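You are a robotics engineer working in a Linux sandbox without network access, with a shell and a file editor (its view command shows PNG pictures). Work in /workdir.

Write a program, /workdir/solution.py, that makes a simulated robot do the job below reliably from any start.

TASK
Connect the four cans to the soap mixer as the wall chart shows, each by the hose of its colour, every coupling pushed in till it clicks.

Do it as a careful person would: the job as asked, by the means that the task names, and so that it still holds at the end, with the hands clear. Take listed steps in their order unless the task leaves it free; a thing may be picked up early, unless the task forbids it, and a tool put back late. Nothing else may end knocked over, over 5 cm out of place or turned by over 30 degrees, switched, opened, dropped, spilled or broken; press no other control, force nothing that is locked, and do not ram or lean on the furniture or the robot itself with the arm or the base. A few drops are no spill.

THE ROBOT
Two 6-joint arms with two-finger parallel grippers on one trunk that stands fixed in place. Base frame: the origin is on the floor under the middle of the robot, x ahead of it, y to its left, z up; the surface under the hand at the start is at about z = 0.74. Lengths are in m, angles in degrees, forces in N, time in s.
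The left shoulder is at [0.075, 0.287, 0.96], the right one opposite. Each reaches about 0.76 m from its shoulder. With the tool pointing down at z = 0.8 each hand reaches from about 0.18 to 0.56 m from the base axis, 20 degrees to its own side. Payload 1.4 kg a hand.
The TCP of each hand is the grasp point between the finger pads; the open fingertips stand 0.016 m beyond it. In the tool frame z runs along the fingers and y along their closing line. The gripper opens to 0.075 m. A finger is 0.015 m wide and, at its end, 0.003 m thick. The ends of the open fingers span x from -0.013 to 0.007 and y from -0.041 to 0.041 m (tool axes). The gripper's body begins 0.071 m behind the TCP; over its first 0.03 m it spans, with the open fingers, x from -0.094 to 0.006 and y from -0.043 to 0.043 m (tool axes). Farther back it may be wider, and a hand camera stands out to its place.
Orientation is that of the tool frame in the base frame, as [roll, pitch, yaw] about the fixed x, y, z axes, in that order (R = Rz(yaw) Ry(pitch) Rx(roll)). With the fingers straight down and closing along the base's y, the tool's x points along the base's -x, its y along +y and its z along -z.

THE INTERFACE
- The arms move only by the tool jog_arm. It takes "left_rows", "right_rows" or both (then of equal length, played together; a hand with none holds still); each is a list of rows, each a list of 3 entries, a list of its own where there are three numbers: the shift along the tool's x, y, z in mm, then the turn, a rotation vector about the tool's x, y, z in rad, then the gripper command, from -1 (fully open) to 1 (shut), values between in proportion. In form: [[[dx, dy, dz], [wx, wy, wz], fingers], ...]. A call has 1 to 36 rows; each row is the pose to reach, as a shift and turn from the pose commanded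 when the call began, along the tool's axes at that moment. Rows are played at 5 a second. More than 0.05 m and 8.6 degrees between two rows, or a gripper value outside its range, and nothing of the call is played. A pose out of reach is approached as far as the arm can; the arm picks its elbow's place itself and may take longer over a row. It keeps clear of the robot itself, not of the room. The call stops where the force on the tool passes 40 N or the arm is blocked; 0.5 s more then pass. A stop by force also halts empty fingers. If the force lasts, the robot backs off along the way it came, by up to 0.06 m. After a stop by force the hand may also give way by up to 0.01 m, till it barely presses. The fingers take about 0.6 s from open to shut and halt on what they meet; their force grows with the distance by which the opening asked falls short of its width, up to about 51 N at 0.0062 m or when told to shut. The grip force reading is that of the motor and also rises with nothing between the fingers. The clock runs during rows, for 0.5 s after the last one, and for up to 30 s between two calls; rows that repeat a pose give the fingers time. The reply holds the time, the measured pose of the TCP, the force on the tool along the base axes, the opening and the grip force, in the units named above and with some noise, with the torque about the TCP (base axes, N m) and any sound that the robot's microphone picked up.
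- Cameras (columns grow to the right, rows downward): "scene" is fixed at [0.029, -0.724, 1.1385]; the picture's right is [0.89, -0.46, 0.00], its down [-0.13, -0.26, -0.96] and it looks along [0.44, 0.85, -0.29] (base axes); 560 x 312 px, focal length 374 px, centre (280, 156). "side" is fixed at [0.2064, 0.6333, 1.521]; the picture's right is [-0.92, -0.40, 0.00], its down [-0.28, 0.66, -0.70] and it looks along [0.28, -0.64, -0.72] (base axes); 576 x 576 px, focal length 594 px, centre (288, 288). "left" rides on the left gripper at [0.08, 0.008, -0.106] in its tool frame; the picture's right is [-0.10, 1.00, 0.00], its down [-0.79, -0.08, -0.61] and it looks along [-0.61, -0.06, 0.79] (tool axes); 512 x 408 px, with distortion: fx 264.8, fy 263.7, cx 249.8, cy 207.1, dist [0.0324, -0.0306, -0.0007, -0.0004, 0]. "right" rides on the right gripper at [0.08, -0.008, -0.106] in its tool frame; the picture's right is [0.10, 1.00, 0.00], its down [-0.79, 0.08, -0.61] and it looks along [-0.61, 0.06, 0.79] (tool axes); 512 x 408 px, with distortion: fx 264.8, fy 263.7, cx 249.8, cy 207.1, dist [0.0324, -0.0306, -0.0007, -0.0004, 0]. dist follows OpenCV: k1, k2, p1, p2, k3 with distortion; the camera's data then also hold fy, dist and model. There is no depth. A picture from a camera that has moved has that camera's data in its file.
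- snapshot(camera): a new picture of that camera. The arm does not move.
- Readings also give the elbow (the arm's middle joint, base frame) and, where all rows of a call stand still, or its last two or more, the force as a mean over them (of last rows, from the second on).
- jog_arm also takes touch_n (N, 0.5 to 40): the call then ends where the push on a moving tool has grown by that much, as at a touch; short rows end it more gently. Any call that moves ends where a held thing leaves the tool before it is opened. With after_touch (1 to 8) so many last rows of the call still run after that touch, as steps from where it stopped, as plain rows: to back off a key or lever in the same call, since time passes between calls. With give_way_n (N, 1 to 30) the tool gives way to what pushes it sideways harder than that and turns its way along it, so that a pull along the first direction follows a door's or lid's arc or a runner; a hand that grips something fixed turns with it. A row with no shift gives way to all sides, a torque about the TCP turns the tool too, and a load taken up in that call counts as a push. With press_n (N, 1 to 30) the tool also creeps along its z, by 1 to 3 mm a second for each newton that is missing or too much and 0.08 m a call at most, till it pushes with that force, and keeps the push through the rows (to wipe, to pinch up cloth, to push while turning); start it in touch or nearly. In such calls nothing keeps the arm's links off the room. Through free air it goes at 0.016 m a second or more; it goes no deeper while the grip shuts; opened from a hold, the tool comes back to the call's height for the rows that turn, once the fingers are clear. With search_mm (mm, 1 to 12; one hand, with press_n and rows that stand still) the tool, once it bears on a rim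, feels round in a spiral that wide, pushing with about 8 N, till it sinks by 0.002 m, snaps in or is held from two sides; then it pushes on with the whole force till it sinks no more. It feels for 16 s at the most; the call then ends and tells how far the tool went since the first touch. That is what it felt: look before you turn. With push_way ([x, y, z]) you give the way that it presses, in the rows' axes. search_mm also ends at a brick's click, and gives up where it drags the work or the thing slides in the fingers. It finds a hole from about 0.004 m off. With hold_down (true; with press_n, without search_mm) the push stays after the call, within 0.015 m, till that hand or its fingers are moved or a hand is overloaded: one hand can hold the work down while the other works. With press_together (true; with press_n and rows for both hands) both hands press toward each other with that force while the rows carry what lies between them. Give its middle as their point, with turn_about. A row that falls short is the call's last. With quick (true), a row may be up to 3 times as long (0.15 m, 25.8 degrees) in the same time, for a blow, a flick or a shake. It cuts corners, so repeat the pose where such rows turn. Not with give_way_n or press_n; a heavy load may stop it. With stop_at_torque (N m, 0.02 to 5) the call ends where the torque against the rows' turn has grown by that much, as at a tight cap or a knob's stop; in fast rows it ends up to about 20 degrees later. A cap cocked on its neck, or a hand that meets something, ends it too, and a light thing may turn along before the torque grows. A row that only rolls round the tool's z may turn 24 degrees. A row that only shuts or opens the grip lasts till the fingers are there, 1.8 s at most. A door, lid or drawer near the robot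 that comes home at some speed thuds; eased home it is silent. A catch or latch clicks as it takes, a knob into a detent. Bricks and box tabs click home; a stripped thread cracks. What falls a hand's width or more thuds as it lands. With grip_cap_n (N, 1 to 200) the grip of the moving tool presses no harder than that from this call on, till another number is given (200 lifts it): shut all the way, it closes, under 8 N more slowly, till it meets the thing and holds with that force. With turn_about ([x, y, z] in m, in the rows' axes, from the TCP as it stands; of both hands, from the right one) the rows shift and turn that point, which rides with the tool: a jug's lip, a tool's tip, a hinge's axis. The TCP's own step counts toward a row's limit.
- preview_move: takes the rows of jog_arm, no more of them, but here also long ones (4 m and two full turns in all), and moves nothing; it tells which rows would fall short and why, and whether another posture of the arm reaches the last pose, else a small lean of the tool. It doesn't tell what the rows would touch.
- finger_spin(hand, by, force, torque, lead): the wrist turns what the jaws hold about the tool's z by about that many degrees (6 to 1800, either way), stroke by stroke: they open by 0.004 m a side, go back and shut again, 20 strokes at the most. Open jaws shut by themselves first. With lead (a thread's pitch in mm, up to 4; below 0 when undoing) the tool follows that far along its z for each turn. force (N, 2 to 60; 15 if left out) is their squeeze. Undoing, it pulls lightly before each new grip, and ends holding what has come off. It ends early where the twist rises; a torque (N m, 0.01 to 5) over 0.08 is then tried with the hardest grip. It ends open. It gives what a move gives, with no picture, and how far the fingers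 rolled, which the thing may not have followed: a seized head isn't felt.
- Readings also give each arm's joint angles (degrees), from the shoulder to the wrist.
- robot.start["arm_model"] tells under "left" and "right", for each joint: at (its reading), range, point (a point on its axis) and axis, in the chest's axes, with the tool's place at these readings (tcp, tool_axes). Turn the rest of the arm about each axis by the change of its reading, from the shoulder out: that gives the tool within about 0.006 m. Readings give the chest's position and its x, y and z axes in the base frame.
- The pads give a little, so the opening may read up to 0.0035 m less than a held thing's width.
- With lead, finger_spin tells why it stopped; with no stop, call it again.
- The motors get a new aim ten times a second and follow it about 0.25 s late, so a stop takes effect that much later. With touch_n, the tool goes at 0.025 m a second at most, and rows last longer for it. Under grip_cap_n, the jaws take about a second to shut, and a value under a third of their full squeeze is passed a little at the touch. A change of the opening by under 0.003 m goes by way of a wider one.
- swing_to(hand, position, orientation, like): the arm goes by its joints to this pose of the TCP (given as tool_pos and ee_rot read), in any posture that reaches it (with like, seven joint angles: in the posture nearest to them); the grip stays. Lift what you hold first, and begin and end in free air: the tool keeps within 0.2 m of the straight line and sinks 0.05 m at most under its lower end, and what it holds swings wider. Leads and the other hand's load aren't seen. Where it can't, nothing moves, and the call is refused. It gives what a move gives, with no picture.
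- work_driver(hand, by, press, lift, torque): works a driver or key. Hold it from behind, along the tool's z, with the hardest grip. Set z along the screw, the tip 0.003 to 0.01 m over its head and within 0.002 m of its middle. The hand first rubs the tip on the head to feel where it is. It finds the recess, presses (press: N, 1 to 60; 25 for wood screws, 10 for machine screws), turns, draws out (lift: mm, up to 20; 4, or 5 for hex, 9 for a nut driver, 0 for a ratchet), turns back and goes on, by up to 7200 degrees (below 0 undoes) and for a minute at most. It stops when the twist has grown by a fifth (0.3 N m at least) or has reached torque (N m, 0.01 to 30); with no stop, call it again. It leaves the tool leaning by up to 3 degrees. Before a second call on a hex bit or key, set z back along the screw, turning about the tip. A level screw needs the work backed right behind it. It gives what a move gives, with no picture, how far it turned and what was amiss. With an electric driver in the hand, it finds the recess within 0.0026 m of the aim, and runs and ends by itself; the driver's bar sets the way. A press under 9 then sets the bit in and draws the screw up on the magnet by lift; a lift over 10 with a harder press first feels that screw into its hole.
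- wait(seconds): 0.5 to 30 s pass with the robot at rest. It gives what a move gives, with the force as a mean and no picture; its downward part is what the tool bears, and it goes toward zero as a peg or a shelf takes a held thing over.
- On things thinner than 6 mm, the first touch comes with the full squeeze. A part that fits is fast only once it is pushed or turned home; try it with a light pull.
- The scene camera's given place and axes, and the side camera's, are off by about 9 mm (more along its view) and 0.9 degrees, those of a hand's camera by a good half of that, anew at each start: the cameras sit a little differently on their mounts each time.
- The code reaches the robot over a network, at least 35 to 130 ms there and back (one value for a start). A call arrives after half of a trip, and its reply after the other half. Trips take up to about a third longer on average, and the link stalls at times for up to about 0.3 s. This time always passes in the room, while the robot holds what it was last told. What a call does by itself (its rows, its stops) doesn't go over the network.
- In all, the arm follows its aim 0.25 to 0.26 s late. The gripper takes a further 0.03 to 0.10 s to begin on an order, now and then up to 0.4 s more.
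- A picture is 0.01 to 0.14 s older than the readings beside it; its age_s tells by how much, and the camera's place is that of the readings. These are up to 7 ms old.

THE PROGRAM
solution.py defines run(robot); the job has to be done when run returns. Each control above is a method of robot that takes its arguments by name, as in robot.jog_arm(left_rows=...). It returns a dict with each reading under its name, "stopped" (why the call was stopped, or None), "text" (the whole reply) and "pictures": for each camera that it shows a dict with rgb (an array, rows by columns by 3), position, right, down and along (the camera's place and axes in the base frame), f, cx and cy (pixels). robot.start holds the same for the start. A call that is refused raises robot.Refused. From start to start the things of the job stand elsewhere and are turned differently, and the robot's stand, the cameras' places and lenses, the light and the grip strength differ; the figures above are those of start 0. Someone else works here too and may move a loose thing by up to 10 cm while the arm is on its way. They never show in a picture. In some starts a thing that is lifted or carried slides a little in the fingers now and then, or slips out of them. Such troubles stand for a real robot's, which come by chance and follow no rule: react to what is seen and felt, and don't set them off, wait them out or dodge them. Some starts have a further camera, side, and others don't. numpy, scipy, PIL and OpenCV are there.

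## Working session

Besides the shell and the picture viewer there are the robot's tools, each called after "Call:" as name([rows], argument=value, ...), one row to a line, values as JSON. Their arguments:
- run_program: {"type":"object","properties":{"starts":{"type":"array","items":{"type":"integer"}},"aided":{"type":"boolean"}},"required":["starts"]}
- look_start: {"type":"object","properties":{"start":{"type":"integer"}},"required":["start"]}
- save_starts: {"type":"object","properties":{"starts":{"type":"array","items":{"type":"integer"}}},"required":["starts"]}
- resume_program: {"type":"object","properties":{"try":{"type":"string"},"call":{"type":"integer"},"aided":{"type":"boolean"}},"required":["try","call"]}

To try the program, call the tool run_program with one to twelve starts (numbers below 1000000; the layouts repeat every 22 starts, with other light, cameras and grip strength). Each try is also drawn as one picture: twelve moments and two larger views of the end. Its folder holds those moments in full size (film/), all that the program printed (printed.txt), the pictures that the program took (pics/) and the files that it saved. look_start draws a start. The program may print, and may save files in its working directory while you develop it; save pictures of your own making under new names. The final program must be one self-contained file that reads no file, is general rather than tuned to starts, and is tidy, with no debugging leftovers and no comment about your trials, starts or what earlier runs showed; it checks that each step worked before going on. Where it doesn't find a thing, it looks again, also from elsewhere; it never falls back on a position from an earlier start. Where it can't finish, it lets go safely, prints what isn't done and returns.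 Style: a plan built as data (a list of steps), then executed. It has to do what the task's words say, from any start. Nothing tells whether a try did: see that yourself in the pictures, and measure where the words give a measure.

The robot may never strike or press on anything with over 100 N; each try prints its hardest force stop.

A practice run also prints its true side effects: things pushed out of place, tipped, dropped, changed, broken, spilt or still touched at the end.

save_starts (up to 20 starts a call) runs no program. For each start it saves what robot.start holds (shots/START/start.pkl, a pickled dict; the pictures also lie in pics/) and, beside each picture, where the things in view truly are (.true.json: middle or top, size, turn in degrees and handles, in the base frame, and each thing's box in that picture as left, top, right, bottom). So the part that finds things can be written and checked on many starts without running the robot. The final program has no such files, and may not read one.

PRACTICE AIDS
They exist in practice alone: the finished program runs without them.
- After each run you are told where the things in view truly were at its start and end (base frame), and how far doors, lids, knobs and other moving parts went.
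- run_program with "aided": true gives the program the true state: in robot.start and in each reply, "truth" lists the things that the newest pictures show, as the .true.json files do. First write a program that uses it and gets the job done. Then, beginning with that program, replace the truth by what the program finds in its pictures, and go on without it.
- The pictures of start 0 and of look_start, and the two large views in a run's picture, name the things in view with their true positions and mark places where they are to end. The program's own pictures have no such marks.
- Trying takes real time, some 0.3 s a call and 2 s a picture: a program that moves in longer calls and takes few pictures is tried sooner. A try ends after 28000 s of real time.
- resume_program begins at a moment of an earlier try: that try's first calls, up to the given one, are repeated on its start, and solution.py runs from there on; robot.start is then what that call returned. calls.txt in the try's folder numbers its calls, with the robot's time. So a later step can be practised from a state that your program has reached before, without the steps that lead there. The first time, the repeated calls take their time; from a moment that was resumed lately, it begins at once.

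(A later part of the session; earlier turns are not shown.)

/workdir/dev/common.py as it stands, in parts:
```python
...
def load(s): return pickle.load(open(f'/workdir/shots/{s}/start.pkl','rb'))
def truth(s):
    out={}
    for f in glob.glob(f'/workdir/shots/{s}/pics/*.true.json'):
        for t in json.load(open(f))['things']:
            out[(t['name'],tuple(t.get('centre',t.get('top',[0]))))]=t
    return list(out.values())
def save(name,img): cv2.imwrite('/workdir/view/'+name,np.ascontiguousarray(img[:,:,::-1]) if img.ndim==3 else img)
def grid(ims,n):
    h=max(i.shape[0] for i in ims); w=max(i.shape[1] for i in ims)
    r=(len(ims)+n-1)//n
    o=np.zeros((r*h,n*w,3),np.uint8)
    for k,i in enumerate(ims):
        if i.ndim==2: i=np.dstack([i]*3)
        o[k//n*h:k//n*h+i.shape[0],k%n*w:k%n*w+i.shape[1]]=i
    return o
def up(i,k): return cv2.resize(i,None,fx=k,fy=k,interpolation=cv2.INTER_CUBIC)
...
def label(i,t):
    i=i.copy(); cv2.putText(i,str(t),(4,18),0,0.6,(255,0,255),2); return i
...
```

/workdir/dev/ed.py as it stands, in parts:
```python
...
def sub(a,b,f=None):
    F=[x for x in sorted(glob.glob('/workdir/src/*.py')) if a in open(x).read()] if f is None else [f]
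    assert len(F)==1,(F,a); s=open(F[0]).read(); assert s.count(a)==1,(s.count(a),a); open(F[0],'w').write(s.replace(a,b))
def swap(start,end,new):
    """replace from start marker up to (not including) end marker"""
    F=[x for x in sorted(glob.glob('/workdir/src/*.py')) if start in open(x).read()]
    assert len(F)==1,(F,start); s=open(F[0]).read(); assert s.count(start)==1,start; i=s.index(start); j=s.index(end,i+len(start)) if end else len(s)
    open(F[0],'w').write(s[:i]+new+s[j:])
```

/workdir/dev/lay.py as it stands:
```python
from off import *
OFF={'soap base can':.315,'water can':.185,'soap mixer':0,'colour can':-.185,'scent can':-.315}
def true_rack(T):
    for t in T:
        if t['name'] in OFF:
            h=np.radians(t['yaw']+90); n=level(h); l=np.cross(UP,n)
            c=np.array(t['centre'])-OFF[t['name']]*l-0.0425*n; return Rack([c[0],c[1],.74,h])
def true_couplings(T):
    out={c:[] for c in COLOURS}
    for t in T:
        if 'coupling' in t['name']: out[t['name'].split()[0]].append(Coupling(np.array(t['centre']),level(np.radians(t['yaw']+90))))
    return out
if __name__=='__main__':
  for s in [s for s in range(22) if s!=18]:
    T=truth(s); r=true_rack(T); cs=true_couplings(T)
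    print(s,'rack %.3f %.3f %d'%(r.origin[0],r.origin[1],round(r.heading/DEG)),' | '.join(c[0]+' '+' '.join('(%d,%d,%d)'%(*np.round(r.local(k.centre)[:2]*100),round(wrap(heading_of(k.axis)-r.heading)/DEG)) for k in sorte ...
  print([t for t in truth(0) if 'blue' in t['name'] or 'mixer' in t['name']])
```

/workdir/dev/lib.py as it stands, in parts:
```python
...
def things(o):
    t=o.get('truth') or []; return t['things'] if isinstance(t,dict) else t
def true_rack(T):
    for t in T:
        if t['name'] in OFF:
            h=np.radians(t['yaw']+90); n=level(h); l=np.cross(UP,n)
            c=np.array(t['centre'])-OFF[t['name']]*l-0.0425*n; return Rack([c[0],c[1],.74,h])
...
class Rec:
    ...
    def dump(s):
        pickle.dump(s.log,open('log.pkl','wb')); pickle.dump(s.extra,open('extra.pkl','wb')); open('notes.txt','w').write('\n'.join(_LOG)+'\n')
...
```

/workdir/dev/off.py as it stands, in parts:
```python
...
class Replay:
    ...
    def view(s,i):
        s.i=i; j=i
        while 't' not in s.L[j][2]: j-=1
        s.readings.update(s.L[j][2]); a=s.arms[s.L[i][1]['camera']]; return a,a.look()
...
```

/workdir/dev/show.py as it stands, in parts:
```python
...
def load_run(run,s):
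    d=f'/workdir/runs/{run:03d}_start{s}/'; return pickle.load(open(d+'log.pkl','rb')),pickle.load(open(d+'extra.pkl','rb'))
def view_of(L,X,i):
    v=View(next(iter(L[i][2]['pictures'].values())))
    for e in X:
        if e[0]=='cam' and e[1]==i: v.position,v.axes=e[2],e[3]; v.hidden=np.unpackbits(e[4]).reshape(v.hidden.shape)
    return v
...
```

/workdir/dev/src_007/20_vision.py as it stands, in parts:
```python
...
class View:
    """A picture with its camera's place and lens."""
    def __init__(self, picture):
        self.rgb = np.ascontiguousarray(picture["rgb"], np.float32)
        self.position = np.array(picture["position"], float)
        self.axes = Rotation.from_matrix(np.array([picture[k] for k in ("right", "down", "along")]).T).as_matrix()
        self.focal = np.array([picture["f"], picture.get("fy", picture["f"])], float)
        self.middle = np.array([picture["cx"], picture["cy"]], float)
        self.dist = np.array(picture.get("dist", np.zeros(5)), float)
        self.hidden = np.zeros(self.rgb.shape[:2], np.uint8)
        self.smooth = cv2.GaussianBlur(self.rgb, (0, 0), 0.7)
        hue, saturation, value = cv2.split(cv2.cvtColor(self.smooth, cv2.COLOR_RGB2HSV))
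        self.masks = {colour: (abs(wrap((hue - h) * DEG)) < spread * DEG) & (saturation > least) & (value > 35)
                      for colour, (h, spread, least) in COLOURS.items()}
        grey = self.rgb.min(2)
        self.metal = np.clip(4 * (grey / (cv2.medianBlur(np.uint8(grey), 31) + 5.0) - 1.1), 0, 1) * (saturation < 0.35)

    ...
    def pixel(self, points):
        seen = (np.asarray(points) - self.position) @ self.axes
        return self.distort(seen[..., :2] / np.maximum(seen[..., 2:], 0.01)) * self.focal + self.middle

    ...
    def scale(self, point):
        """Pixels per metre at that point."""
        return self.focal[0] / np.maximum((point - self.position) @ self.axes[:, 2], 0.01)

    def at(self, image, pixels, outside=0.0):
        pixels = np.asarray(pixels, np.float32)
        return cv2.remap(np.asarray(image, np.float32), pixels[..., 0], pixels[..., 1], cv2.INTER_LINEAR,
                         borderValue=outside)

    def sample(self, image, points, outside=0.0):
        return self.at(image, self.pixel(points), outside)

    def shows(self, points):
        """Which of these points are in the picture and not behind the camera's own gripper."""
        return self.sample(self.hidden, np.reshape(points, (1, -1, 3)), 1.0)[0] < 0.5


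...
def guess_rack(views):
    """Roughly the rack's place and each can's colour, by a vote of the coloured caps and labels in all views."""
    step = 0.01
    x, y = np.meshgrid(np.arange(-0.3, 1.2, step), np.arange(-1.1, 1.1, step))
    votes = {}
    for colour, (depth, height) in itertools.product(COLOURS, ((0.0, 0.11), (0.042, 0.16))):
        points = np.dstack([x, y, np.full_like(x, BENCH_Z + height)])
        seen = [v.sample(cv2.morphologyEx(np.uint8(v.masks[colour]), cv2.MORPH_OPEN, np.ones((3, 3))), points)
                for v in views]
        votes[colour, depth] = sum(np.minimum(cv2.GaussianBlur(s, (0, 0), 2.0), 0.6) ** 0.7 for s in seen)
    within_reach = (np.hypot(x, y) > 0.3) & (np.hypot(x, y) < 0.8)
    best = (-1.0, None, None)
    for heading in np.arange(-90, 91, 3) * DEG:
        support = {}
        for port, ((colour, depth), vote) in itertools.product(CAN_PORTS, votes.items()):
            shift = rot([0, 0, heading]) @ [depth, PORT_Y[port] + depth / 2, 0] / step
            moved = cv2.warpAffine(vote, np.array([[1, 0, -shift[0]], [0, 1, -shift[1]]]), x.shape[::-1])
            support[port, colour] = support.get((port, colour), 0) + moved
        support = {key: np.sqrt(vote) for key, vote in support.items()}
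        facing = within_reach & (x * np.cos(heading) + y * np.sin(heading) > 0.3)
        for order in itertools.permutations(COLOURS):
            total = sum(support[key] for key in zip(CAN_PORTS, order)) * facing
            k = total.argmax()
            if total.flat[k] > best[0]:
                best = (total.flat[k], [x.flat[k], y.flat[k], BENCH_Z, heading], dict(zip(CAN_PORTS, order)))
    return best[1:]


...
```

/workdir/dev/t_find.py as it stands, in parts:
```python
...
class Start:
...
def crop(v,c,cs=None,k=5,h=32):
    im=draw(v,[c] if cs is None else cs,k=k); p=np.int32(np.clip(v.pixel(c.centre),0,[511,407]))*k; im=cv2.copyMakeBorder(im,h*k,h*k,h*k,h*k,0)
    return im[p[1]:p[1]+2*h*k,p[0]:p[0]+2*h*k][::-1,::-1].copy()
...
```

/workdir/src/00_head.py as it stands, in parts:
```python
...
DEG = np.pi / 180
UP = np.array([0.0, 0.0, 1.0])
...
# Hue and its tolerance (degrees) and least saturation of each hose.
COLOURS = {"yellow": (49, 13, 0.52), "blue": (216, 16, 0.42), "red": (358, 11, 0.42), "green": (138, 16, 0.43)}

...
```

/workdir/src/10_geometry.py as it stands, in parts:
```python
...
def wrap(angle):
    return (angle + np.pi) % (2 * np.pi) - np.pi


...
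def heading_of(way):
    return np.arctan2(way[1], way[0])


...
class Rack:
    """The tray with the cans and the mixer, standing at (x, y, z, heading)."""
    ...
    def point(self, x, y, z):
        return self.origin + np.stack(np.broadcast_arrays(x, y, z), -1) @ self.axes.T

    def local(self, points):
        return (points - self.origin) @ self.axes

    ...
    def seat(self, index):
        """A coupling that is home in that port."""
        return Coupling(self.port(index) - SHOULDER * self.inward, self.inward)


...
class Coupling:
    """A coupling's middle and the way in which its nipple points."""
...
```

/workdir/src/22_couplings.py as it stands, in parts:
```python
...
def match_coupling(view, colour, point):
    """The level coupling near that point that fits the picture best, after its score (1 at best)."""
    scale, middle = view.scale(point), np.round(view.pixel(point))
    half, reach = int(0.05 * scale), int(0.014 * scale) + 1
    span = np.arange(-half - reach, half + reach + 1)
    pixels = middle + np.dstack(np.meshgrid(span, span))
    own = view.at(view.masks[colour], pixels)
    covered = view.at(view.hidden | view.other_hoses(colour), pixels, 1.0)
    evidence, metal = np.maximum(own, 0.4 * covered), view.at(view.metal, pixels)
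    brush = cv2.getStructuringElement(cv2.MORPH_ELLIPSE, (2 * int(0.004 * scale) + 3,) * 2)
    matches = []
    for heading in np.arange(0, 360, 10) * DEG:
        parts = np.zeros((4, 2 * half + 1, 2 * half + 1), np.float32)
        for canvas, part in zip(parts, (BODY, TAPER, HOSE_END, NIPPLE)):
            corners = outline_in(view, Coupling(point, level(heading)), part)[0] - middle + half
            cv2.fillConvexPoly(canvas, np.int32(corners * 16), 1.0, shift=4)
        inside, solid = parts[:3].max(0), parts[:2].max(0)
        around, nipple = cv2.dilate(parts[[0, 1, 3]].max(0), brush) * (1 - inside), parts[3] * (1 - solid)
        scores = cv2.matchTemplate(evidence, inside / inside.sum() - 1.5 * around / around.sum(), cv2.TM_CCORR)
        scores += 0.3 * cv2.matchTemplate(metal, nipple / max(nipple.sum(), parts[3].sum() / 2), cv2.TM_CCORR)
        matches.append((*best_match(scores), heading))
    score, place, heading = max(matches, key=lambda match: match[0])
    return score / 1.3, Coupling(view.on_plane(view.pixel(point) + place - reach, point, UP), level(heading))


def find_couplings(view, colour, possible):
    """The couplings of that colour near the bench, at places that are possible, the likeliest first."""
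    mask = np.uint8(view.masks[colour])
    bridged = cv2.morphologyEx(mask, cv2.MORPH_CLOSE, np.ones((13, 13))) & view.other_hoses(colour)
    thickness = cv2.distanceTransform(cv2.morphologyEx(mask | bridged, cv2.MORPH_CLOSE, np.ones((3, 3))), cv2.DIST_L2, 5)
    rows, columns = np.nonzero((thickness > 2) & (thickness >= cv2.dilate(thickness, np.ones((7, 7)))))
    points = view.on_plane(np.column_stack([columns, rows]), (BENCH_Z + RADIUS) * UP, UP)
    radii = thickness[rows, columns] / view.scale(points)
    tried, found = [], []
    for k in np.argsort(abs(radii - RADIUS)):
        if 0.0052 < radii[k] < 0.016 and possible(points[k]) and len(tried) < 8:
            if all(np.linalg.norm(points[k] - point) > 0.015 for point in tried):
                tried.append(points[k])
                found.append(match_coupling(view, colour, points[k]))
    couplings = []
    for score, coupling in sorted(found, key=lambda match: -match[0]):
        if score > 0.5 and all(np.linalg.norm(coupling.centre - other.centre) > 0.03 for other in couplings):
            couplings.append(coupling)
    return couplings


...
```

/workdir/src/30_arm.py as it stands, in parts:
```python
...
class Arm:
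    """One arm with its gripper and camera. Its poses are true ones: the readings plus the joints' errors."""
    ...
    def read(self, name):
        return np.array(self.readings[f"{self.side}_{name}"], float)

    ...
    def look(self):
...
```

View /workdir/view/a.png

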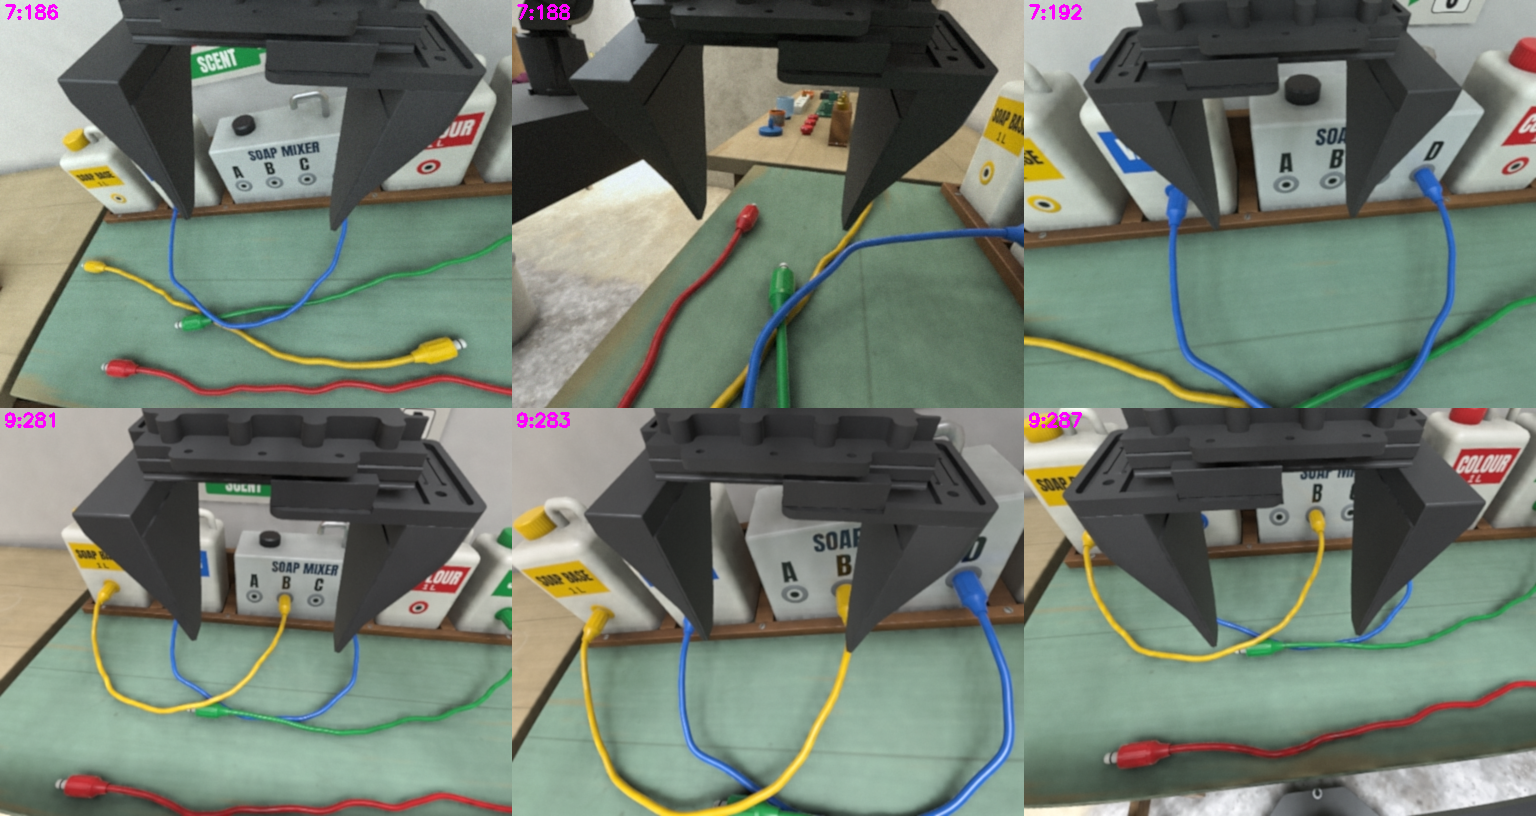

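```bash
cd /workdir/dev && cat t_find.py | head -40; cat > t_m.py <<'E'
from show import *
ims=[]
for s,ids in ((7,(186,188)),(9,(281,287))):
    L,X=load_run(14,s)
    for i in ids:
        v=view_of(L,X,i); m=v.masks['green']
        im=np.uint8(v.rgb).copy(); im[m]=(255,0,255); ims.append(im[::-1,::-1].copy())
        F=find_couplings(v,'green',lambda p:True)
        print(s,i,[(c.centre.round(3),round(heading_of(c.axis)/DEG)) for c in F],[t['centre'] for t in things(L[i][2]) if t['name']=='green coupling'])
        h,sa,va=cv2.split(cv2.cvtColor(v.smooth,cv2.COLOR_RGB2HSV))
        print(np.median(h[:150]),np.percentile(sa[:150],[10,50,90]))
save('a.png',grid(ims,2))
E
python3 t_m.py
```

```text
from lay import *
import sys
class Start:
    def __init__(s,st): s.start=st
    def snapshot(s,camera): return {'pictures':s.start['pictures']}
def draw(v,cs,im=None,k=1,col=(255,0,255)):
    im=up(np.uint8(v.rgb),k) if im is None else im
    for c in cs:
        for part in (BODY,TAPER,NIPPLE): cv2.polylines(im,[np.int32(((outline_in(v,c,part)[0]+.5)*k-.5)*16)],True,col,1,cv2.LINE_AA,4)
    return im
def crop(v,c,cs=None,k=5,h=32):
    im=draw(v,[c] if cs is None else cs,k=k); p=np.int32(np.clip(v.pixel(c.centre),0,[511,407]))*k; im=cv2.copyMakeBorder(im,h*k,h*k,h*k,h*k,0)
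    return im[p[1]:p[1]+2*h*k,p[0]:p[0]+2*h*k][::-1,::-1].copy()
if __name__=='__main__':
    E=[]; bad=[]; n=0; t=time.time()
    for s in range(40):
        st=load(s); T=truth(s); rack=true_rack(T); cs=true_couplings(T)
        if rack is None: continue
        for h in ('left','right'):
            a=Arm(Start(st),dict(st),h); v=a.look()
            for col in COLOURS:
                F=find_couplings(v,col,lambda p:-.4<rack.local(p)[0]<0 and abs(rack.local(p)[1])<.5)
                for f in F:
                    g,q=fit_coupling([v],col,f,[.005,.005,.002,.2,.05])
                    c=min(cs[col],key=lambda c:np.linalg.norm(c.centre-f.centre)); d=np.linalg.norm(c.centre-f.centre); dh=wrap(heading_of(g.axis)-heading_of(c.axis))/DEG
                    if d>.05 or abs(dh)>12: bad.append(label(crop(v,g),'F%d %s %.2f %.2f %d'%(s,col[0],f.score,q,dh)))
                    else: E.append((f.score,q,dh,list(COLOURS).index(col)))
                for c in cs[col]:
                    px=v.pixel(c.centre)
                    if 40<px[0]<470 and 30<px[1]<150 and not any(np.linalg.norm(c.centre-f.centre)<.05 for f in F): bad.append(label(crop(v,c,[]),'M%d %s'%(s,col[0])))
    E=np.array(E); print(len(E),len(bad),time.time()-t)
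    for k in range(4): print(np.percentile(E[E[:,3]==k,:3],[2,10,50,90,98],axis=0).T)
    save('a.png',grid(bad[:24],6))Traceback (most recent call last):
  File "/workdir/dev/t_m.py", line 9, in <module>
    print(s,i,[(c.centre.round(3),round(heading_of(c.axis)/DEG)) for c in F],[t['centre'] for t in things(L[i][2]) if t['name']=='green coupling'])
                                                                                                   ^^^^^^
NameError: name 'things' is not defined
```

View /workdir/view/a.png

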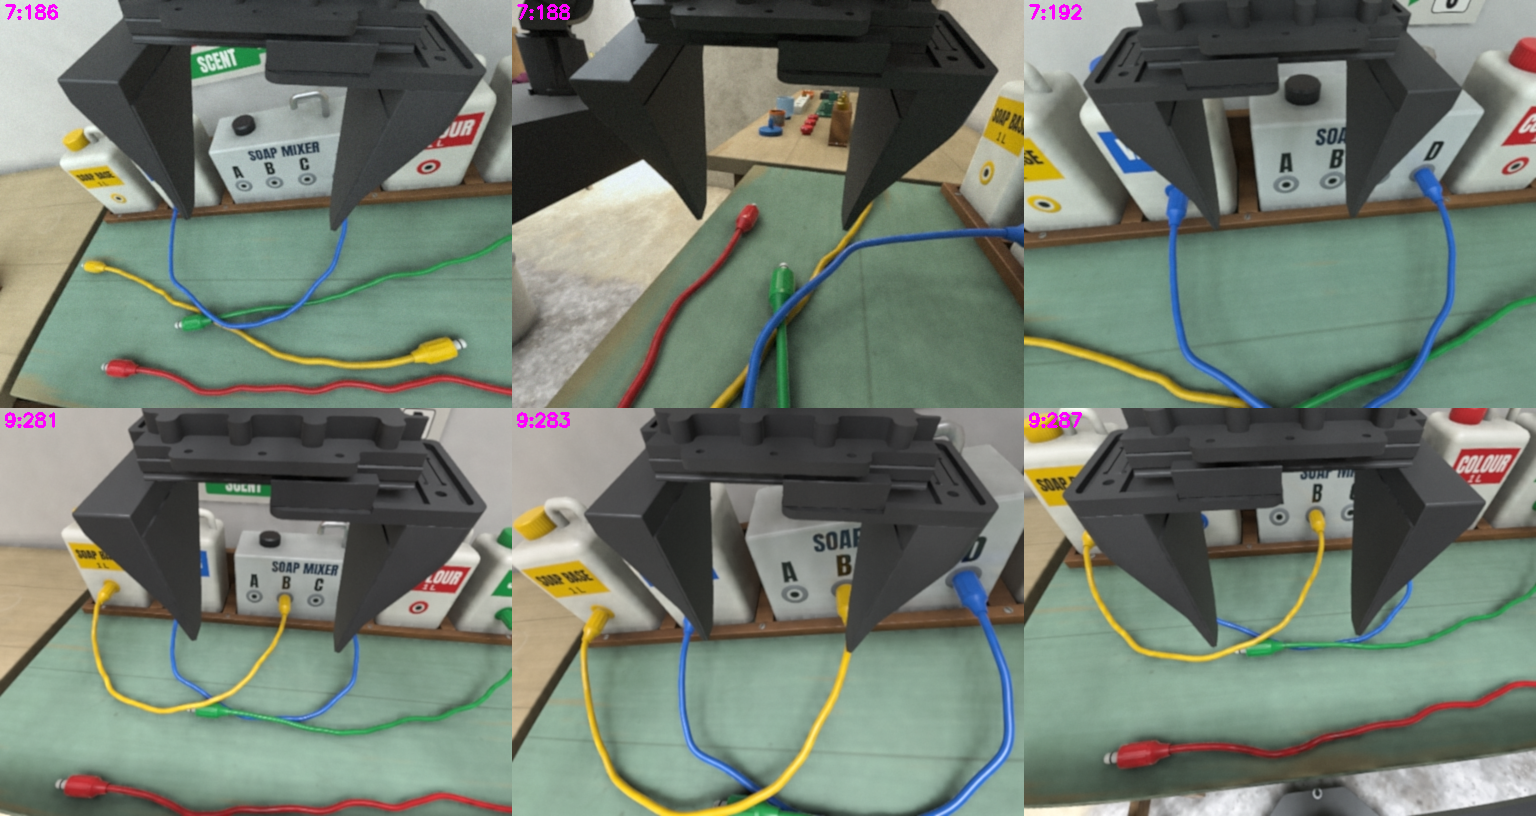

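```bash
cd /workdir/dev && cat lay.py | head -50; sed -i 's/^ims=\[\]/ims=[]\ndef things(o):\n    t=o.get("truth") or []; return t["things"] if isinstance(t,dict) else t/' t_m.py; python3 t_m.py
```

```text
from off import *
OFF={'soap base can':.315,'water can':.185,'soap mixer':0,'colour can':-.185,'scent can':-.315}
def true_rack(T):
    for t in T:
        if t['name'] in OFF:
            h=np.radians(t['yaw']+90); n=level(h); l=np.cross(UP,n)
            c=np.array(t['centre'])-OFF[t['name']]*l-0.0425*n; return Rack([c[0],c[1],.74,h])
def true_couplings(T):
    out={c:[] for c in COLOURS}
    for t in T:
        if 'coupling' in t['name']: out[t['name'].split()[0]].append(Coupling(np.array(t['centre']),level(np.radians(t['yaw']+90))))
    return out
if __name__=='__main__':
  for s in [s for s in range(22) if s!=18]:
    T=truth(s); r=true_rack(T); cs=true_couplings(T)
    print(s,'rack %.3f %.3f %d'%(r.origin[0],r.origin[1],round(r.heading/DEG)),' | '.join(c[0]+' '+' '.join('(%d,%d,%d)'%(*np.round(r.local(k.centre)[:2]*100),round(wrap(heading_of(k.axis)-r.heading)/DEG)) for k in sorted(v,key=lambda k:-r.local(k.centre)[1])) for c,v in cs.items()))
  print([t for t in truth(0) if 'blue' in t['name'] or 'mixer' in t['name']])
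7 186 [(array([0.348, 0.177, 0.749]), 100)] [[0.351, 0.174, 0.75], [0.532, -0.27, 0.795]]
147.32462 [0.2039 0.2229 0.5127]
7 188 [] [[0.351, 0.174, 0.75], [0.532, -0.27, 0.795]]
124.48616 [0.0714 0.186  0.3372]
9 281 [] [[0.318, 0.108, 0.75], [0.481, -0.32, 0.795]]
141.45032 [0.1611 0.1721 0.4323]
9 287 [] [[0.318, 0.108, 0.75], [0.481, -0.32, 0.795]]
141.39432 [0.0194 0.1773 0.2102]
```

View /workdir/view/a.png

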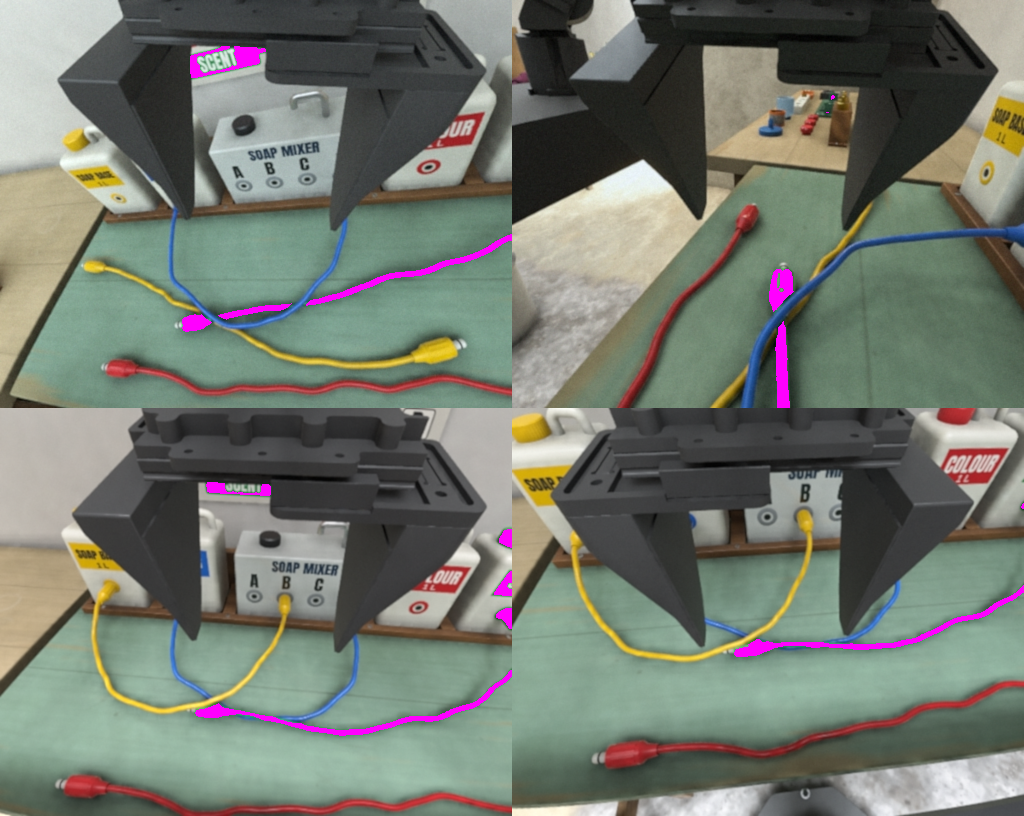

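```bash
cd /workdir/dev && cat off.py; cat > t_m2.py <<'E'
from show import *
def things(o):
    t=o.get("truth") or []; return t["things"] if isinstance(t,dict) else t
ims=[]
for s,ids in ((7,(188,194,200)),(9,(281,287,289))):
    L,X=load_run(14,s)
    for i in ids:
        if L[i][0]!='snapshot': continue
        v=view_of(L,X,i); c=[np.array(t['centre']) for t in things(L[i][2]) if t['name']=='green coupling' and t['centre'][2]<.77]
        if not c: continue
        p=np.int32(v.pixel(c[0])); 
        if not (24<p[0]<488 and 24<p[1]<384): continue
        sl=np.s_[p[1]-24:p[1]+24,p[0]-24:p[0]+24]
        h,sa,va=cv2.split(cv2.cvtColor(v.smooth,cv2.COLOR_RGB2HSV))
        g=v.smooth[...,1]-v.smooth[...,0]
        ims+=[up(np.uint8(v.rgb[sl]),5),up(cv2.applyColorMap(np.uint8(np.clip(sa[sl]*400,0,255)),cv2.COLORMAP_JET)[...,::-1].copy(),5),up(cv2.applyColorMap(np.uint8(np.clip(g[sl]*2.5,0,255)),cv2.COLORMAP_JET)[...,::-1].copy(),5)]
save('a.png',grid(ims,6))
E
python3 t_m2.py
```

```text
from common import *
import time
for f in sorted(glob.glob('/workdir/src/[0-8]*.py')): exec(compile(open(f).read(),f,'exec'))
def note(*a): pass
def check(*a): pass
class Replay:
    def __init__(s,L): s.L=L; s.start=L[0][2]; s.i=0; s.readings=dict(s.start); s.arms={h:Arm(s,s.readings,h) for h in('left','right')}
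    def snapshot(s,camera): return s.L[s.i][2]
    def view(s,i):
        s.i=i; j=i
        while 't' not in s.L[j][2]: j-=1
        s.readings.update(s.L[j][2]); a=s.arms[s.L[i][1]['camera']]; return a,a.look()
def gridded(v,o,a,b,ra,rb,s=0.0005,g=.02):
    A=np.arange(*ra,s); B=np.arange(*rb,s)
    im=np.uint8(v.sample(v.rgb,o+A[None,:,None]*np.array(a)+B[:,None,None]*np.array(b))).copy()
    for x in np.arange(np.ceil(ra[0]/g),ra[1]/g-1e-6):
        c=int((x*g-ra[0])/s); im[::3,c]=(0,255,255); cv2.putText(im,str(round(x*g*100)),(c,12),0,.4,(255,0,255))
    for x in np.arange(np.ceil(rb[0]/g),rb[1]/g-1e-6):
        c=int((x*g-rb[0])/s); im[c,::3]=(0,255,255); cv2.putText(im,str(round(x*g*100)),(0,c),0,.4,(255,0,255))
    return im
def calib4(s,verbose=True):
    L=log(4,s); P=pics(L); r=Replay(L); place,cols=guess_rack([View(p) for p in L[0][2]['pictures'].values()]); rack=Rack(place); S=[]
    for h in ('left','right'):
        ids=[i for i in P if L[i][1]['camera']==h]
        ok=r.arms[h].calibrate_mount([r.view(i)[1] for i in ids[:2]])
        for i in ids[1:5]:
            a,v=r.view(i); ports={}
            for idx,reach in ((CAN_PORTS,.1),(range(8),.02)):
                for k in idx:
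                    px=find_port(v,rack,k,reach,cols.get(k))
                    if px is not None: ports[k]=px
                if ports: rack=calibrate(list(r.arms.values()),np.array(place),S+[(a,v,ports)])
            if ports: S.append((a,v,ports))
            if verbose: print(ok,h,i,list(ports),end='; ')
    if verbose: print('\n',s,rack.origin,rack.heading/DEG,[np.round(a.offsets/DEG,1) for a in r.arms.values()],max(abs(port_misses(v,rack,p)).max() for a,v,p in S))
    return r,rack,cols,S
```

View /workdir/view/a.png

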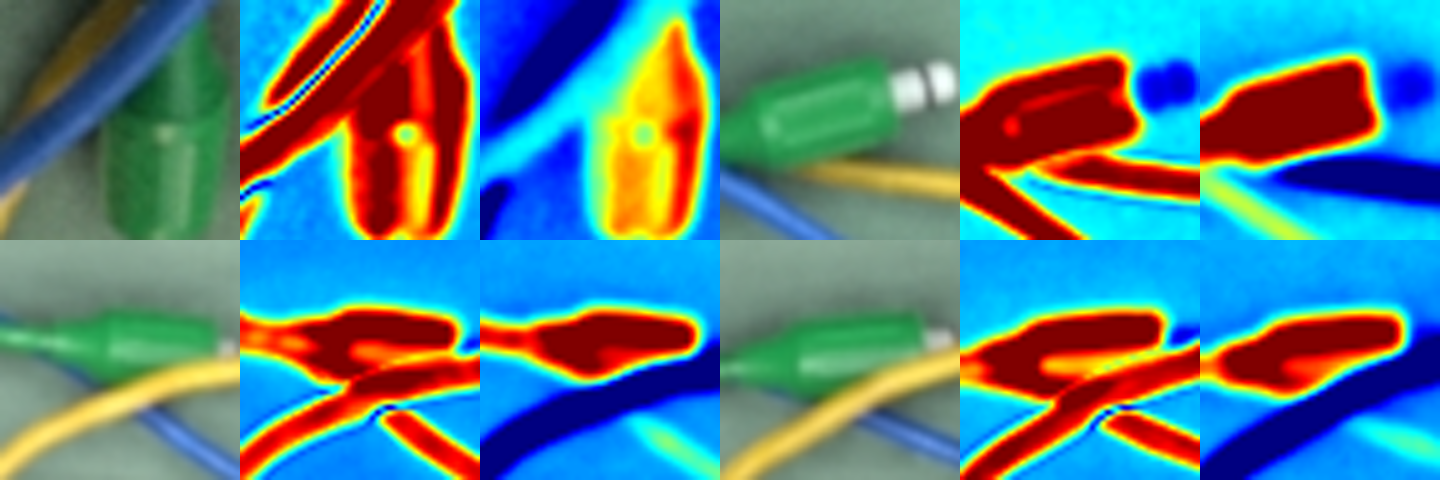

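```bash
cd /workdir/dev && ls ../runs | tr '\n' ' '; cat > t_rec.py <<'E'
# recall of find_couplings on logged open-finger views
from show import *
import os
def things(o):
    t=o.get("truth") or []; return t["things"] if isinstance(t,dict) else t
def cases(runs):
    for run in runs:
        for d in sorted(glob.glob(f'/workdir/runs/{run:03d}_start*')):
            s=int(d.split('start')[-1])
            try: L,X=load_run(run,s)
            except Exception: continue
            rack=next((r for r in (true_rack(things(l[2])) for l in L) if r),None)
            if not rack: continue
            n0=[int(l.split()[0][1:]) for l in open(d+'/notes.txt').read().split('STEP look at the hoses')[0].splitlines() if l.startswith('  #')][-1]
            w={}
            for i,(n,kw,o) in enumerate(L):
                w.update({k:o[k+'_gripper_width'] for k in('left','right') if k+'_gripper_width' in o})
                if n=='snapshot' and i>n0 and w[kw['camera']]>.06:
                    cam=[e for e in X if e[0]=='cam' and e[1]==i]
                    if cam: yield (run,s,i),next(iter(o['pictures'].values())),cam[0],[t for t in things(o) if 'coupling' in t['name']],rack.origin,rack.heading
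def mkview(pic,cam):
    v=View(pic); v.position,v.axes=cam[2],cam[3]; v.hidden=np.unpackbits(cam[4]).reshape(v.hidden.shape); return v
def one(c):
    key,pic,cam,T,o,h=c; rack=Rack([*o,h]); v=mkview(pic,cam); out=[]
    for col in COLOURS:
        C=[np.array(t['centre']) for t in T if t['name'].startswith(col)]
        seats=[rack.seat(k).centre for k in {'yellow':(0,3),'blue':(1,5),'red':(6,2),'green':(7,4)}[col]]
        def possible(p):
            x,y,_=rack.local(p); return -.4<x<0 and abs(y)<.55 and all(np.linalg.norm(v.pixel(p)-v.pixel(s))>.015*v.scale(s) for s in seats)
        F=find_couplings(v,col,possible); loose=[c for c in C if c[2]<.785]
        near=lambda f,c: np.linalg.norm(v.pixel(f.centre)-v.pixel(c))<.016*v.scale(c)
        for c in loose:
            if v.shows(c+np.array([[0,0,0],[.025,0,0],[-.025,0,0],[0,.025,0],[0,-.025,0]])).all() and v.scale(c)>600 and (c-v.position)@v.axes[:,2]>.05:
                ok=any(near(f,c) for f in F); out.append(('ok' if ok else 'M',key,col,None if ok else label(crop(v,Coupling(c,UP),[],k=3,h=30),'M%d:%d:%d%s'%(*key,col[0]))))
        for f in F:
            if not any(near(f,c) for c in loose): out.append(('F',key,col,label(crop(v,f,k=3,h=30),'F%d:%d:%d%s'%(*key,col[0]))))
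    return out
if __name__=='__main__':
    if sys.argv[1:2]==['mk']: pickle.dump(list(cases(map(int,sys.argv[2:]))),open('/tmp/rec.pkl','wb')); sys.exit()
    from multiprocessing import Pool
    cv2.setNumThreads(1); C=pickle.load(open('/tmp/rec.pkl','rb')); t=time.time()
    R=sum(Pool(2).map(one,C,8),[]); print(len(C),'views',{k:sum(r[0]==k for r in R) for k in('ok','M','F')},time.time()-t)
    for k,f in(('M','a.png'),('F','b.png')):
        I=[r[3] for r in R if r[0]==k]
        if I: save(f,grid(I[::max(1,len(I)//40+ (len(I)>40))][:40],8))
E
python3 t_rec.py mk 10 11 12 14; python3 t_rec.py
```

```text
003_start0 004_start0 004_start1 004_start11 004_start3 004_start4 004_start5 005_start0 006_start0 007_start0 007_start1 008_start0 009_start0 010_start0 011_start0 012_start0 012_start1 012_start2 012_start3 013_start8 014_start3 014_start4 014_start5 014_start6 014_start7 014_start9 362 views {'ok': 534, 'M': 33, 'F': 8} 79.349449634552
```

View /workdir/view/a.png

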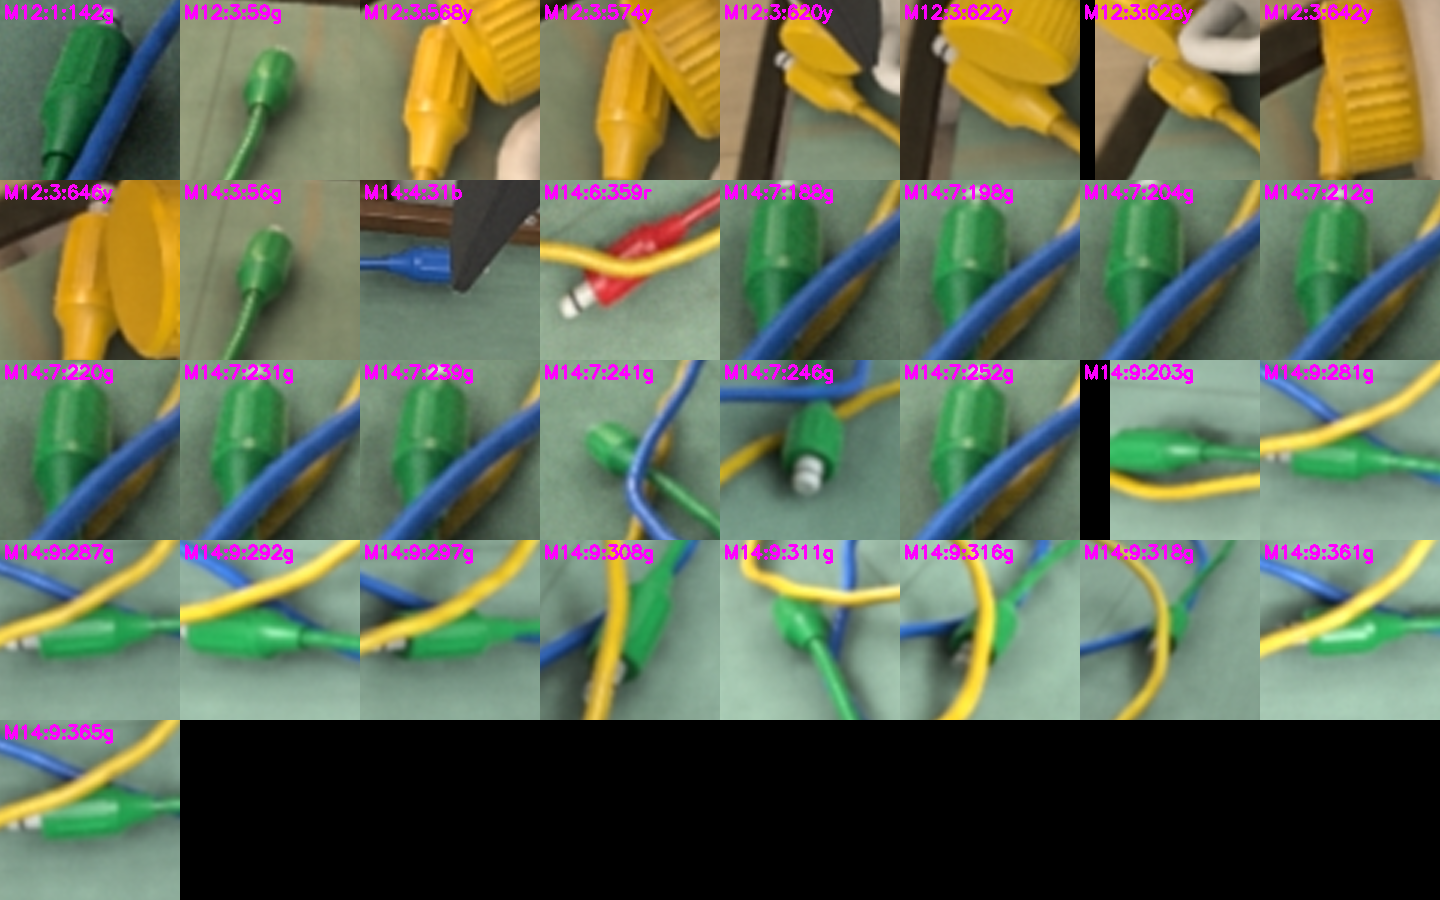

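View /workdir/view/b.png

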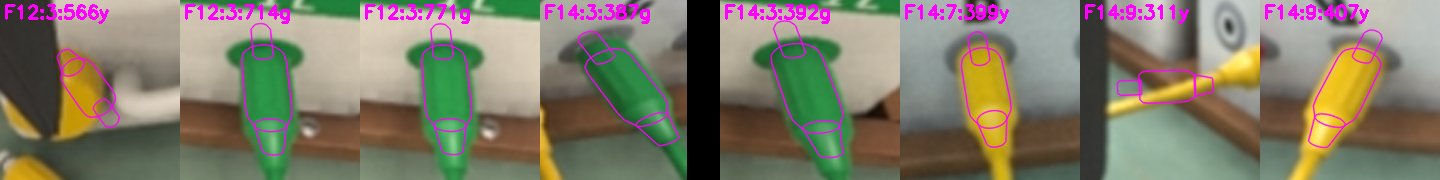

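```bash
cd /workdir/dev && cat ed.py; python3 - <<'E'
from ed import *
sub('''        self.masks = {colour: (abs(wrap((hue - h) * DEG)) < spread * DEG) & (saturation > least) & (value > 35)
                      for colour, (h, spread, least) in COLOURS.items()}
''','''        self.masks = {}
        for colour, (own_hue, spread, least) in COLOURS.items():
            tinted = (abs(wrap((hue - own_hue) * DEG)) < spread * DEG) & (value > 35)
            vivid = np.uint8(tinted & (saturation > least))
            self.masks[colour] = tinted & (cv2.morphologyEx(vivid, cv2.MORPH_CLOSE, np.ones((5, 5))) > 0)
''')
sub('''    evidence, metal = np.maximum(own, 0.4 * covered), view.at(view.metal, pixels)
''','''    metal = view.at(view.metal, pixels)
''')
sub('''        scores = cv2.matchTemplate(evidence, inside / inside.sum() - 1.5 * around / around.sum(), cv2.TM_CCORR)
''','''        scores = cv2.matchTemplate(np.maximum(own, 0.5 * covered), inside / inside.sum(), cv2.TM_CCORR)
        scores -= 1.5 * cv2.matchTemplate(np.maximum(own, 0.15 * covered), around / around.sum(), cv2.TM_CCORR)
''')
sub('''        if score > 0.5 and all(np.linalg.norm(coupling.centre - other.centre) > 0.03 for other in couplings):
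            couplings.append(coupling)
''','''        apart = all(np.linalg.norm(coupling.centre - other.centre) > 0.03 for other in couplings)
        if score > 0.5 and apart and possible(coupling.centre):
            couplings.append(coupling)
''')
E
python3 t_rec.py
```

```text
import glob
def sub(a,b,f=None):
    F=[x for x in sorted(glob.glob('/workdir/src/*.py')) if a in open(x).read()] if f is None else [f]
    assert len(F)==1,(F,a); s=open(F[0]).read(); assert s.count(a)==1,(s.count(a),a); open(F[0],'w').write(s.replace(a,b))
def swap(start,end,new):
    """replace from start marker up to (not including) end marker"""
    F=[x for x in sorted(glob.glob('/workdir/src/*.py')) if start in open(x).read()]
    assert len(F)==1,(F,start); s=open(F[0]).read(); assert s.count(start)==1,start; i=s.index(start); j=s.index(end,i+len(start)) if end else len(s)
    open(F[0],'w').write(s[:i]+new+s[j:])
362 views {'ok': 554, 'M': 13, 'F': 6} 103.20257878303528
```

View /workdir/view/a.png

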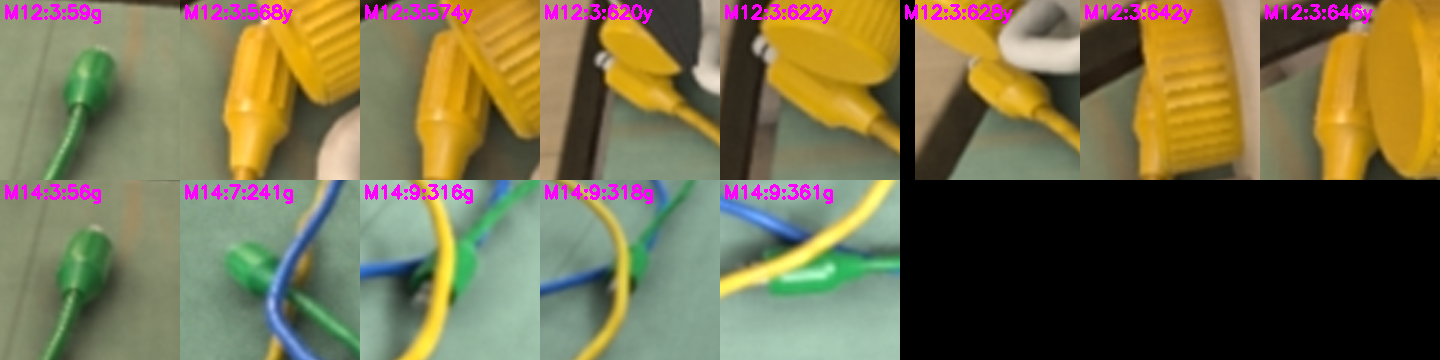

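```bash
cd /workdir/dev && cat > t_hue.py <<'E'
from t_rec import *
R={c:[] for c in COLOURS}; M=[]
def add(key,v,T,rack):
    h,sa,va=cv2.split(cv2.cvtColor(v.smooth,cv2.COLOR_RGB2HSV))
    for t in T:
        if 'coupling' not in t['name']: continue
        col=t['name'].split()[0]; c=np.array(t['centre']); p=np.int32(v.pixel(c)); r=int(.03*v.scale(c))
        if not(r<p[0]<512-r and r<p[1]<408-r and v.shows(c).all()): continue
        sl=np.s_[p[1]-r:p[1]+r,p[0]-r:p[0]+r]; dh=wrap((h[sl]-COLOURS[col][0])*DEG)/DEG
        m=cv2.erode(np.uint8((abs(dh)<(35 if col in('green','blue') else 20))&(sa[sl]>.38)),np.ones((5,5)))>0
        if m.sum()>25: R[col].append((*np.percentile(dh[m],[10,90]),np.percentile(sa[sl][m],20),np.percentile(va[sl][m],10)))
    P=rack.point(*np.meshgrid(np.arange(-.25,-.06,.01),np.arange(-.3,.3,.01)),0); ok=v.shows(P)
    if ok.sum()>200: M.append((np.median(v.sample(h,P).ravel()[ok]),np.percentile(v.sample(sa,P).ravel()[ok],60)))
for key,pic,cam,T,o,h in pickle.load(open('/tmp/rec.pkl','rb')): add(key,mkview(pic,cam),T,Rack([*o,h]))
for s in range(40):
    st=load(s); T=truth(s); rack=true_rack(T)
    if rack:
        for h in('left','right'): add(s,Arm(Start(st),dict(st),h).look(),T,rack)
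for c in R: print(c,len(R[c]),'\n',np.percentile(R[c],[0,1,10,50,90,99,100],axis=0).T.round(2))
print(np.percentile(M,[0,1,10,50,90,99,100],axis=0).T.round(2))
E
python3 t_hue.py
```

```text
yellow 401 
 [[-18.69 -18.27  -9.05  -4.09  -0.73   1.4    3.87]
 [ -9.35  -8.01  -4.47  -1.54   1.74   6.52  10.04]
 [  0.42   0.44   0.64   0.75   0.81   0.85   0.9 ]
 [ 46.68  49.84 109.79 169.27 215.15 242.71 244.79]]
blue 387 
 [[ -2.93  -2.08  -1.18  -0.14   0.69   1.23   1.49]
 [ -0.74  -0.54   0.61   1.56   2.6    3.55   4.17]
 [  0.53   0.56   0.63   0.69   0.73   0.75   0.77]
 [ 74.15  80.49 114.47 149.23 178.68 208.31 227.11]]
red 321 
 [[ -3.13  -2.4   -0.68   0.6    2.02   3.04   4.63]
 [ -0.92  -0.39   1.13   2.68   4.81   6.61   6.9 ]
 [  0.51   0.55   0.6    0.67   0.72   0.75   0.75]
 [ 74.32  80.87 114.21 152.31 188.86 215.06 231.39]]
green 377 
 [[-20.57 -14.    -6.96  -1.78   1.29   2.59   6.01]
 [ -9.07  -6.12  -2.97   1.02   3.39   4.8    6.81]
 [  0.44   0.47   0.53   0.61   0.66   0.69   0.71]
 [ 63.92  71.24  91.47 121.15 149.92 171.26 192.68]]
[[ 73.45  75.25 101.02 130.76 146.71 154.02 163.72]
 [  0.15   0.15   0.16   0.18   0.22   0.23   0.28]]
```

View /workdir/view/b.png

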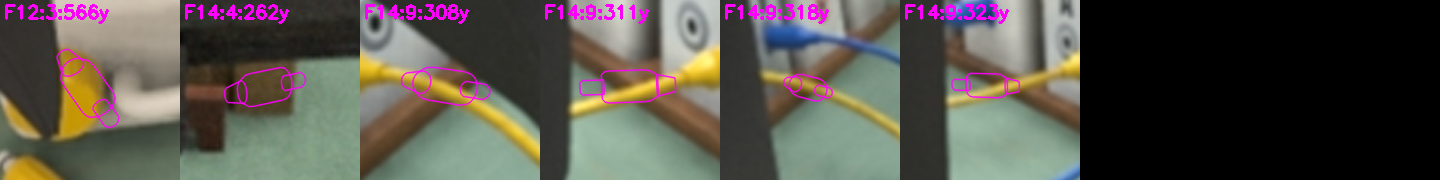

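```bash
cd /workdir/dev && python3 - <<'E'
from ed import *
swap('''        self.masks = {}
''','''        grey = self.rgb.min(2)''','''        self.masks = {}
        for colour, (own_hue, spread, least) in COLOURS.items():
            vivid = (abs(wrap((hue - own_hue) * DEG)) < spread * DEG) & (saturation > least) & (value > 35)
            self.masks[colour] = cv2.morphologyEx(np.uint8(vivid), cv2.MORPH_CLOSE, np.ones((5, 5)))
''')
sub('"green": (138, 16, 0.43)','"green": (133, 21, 0.41)')
sub("mask = np.uint8(view.masks[colour])\n","mask = view.masks[colour]\n")
sub("cv2.morphologyEx(np.uint8(v.masks[colour]), cv2.MORPH_OPEN","cv2.morphologyEx(v.masks[colour], cv2.MORPH_OPEN")
E
python3 t_rec.py; cat > t_rack.py <<'E'
from lay import *
E=[]
for s in range(40):
    st=load(s); r=true_rack(truth(s))
    if not r: continue
    p,c=guess_rack([View(p) for p in st['pictures'].values()]); E.append((s,*(r.local(np.array(p[:3]))[:2]*1000),wrap(p[3]-r.heading)/DEG,list(c.values())==list(COLOURS)))
E=np.array(E); print(abs(E[:,1:]).max(0),E[:,1:].std(0),E[:,-1].min())
E
python3 t_rack.py
```

```text
362 views {'ok': 554, 'M': 13, 'F': 7} 91.29682970046997
[14.5 15.   3.   1. ] [6.3428 8.9621 1.0714 0.    ] 1.0
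```

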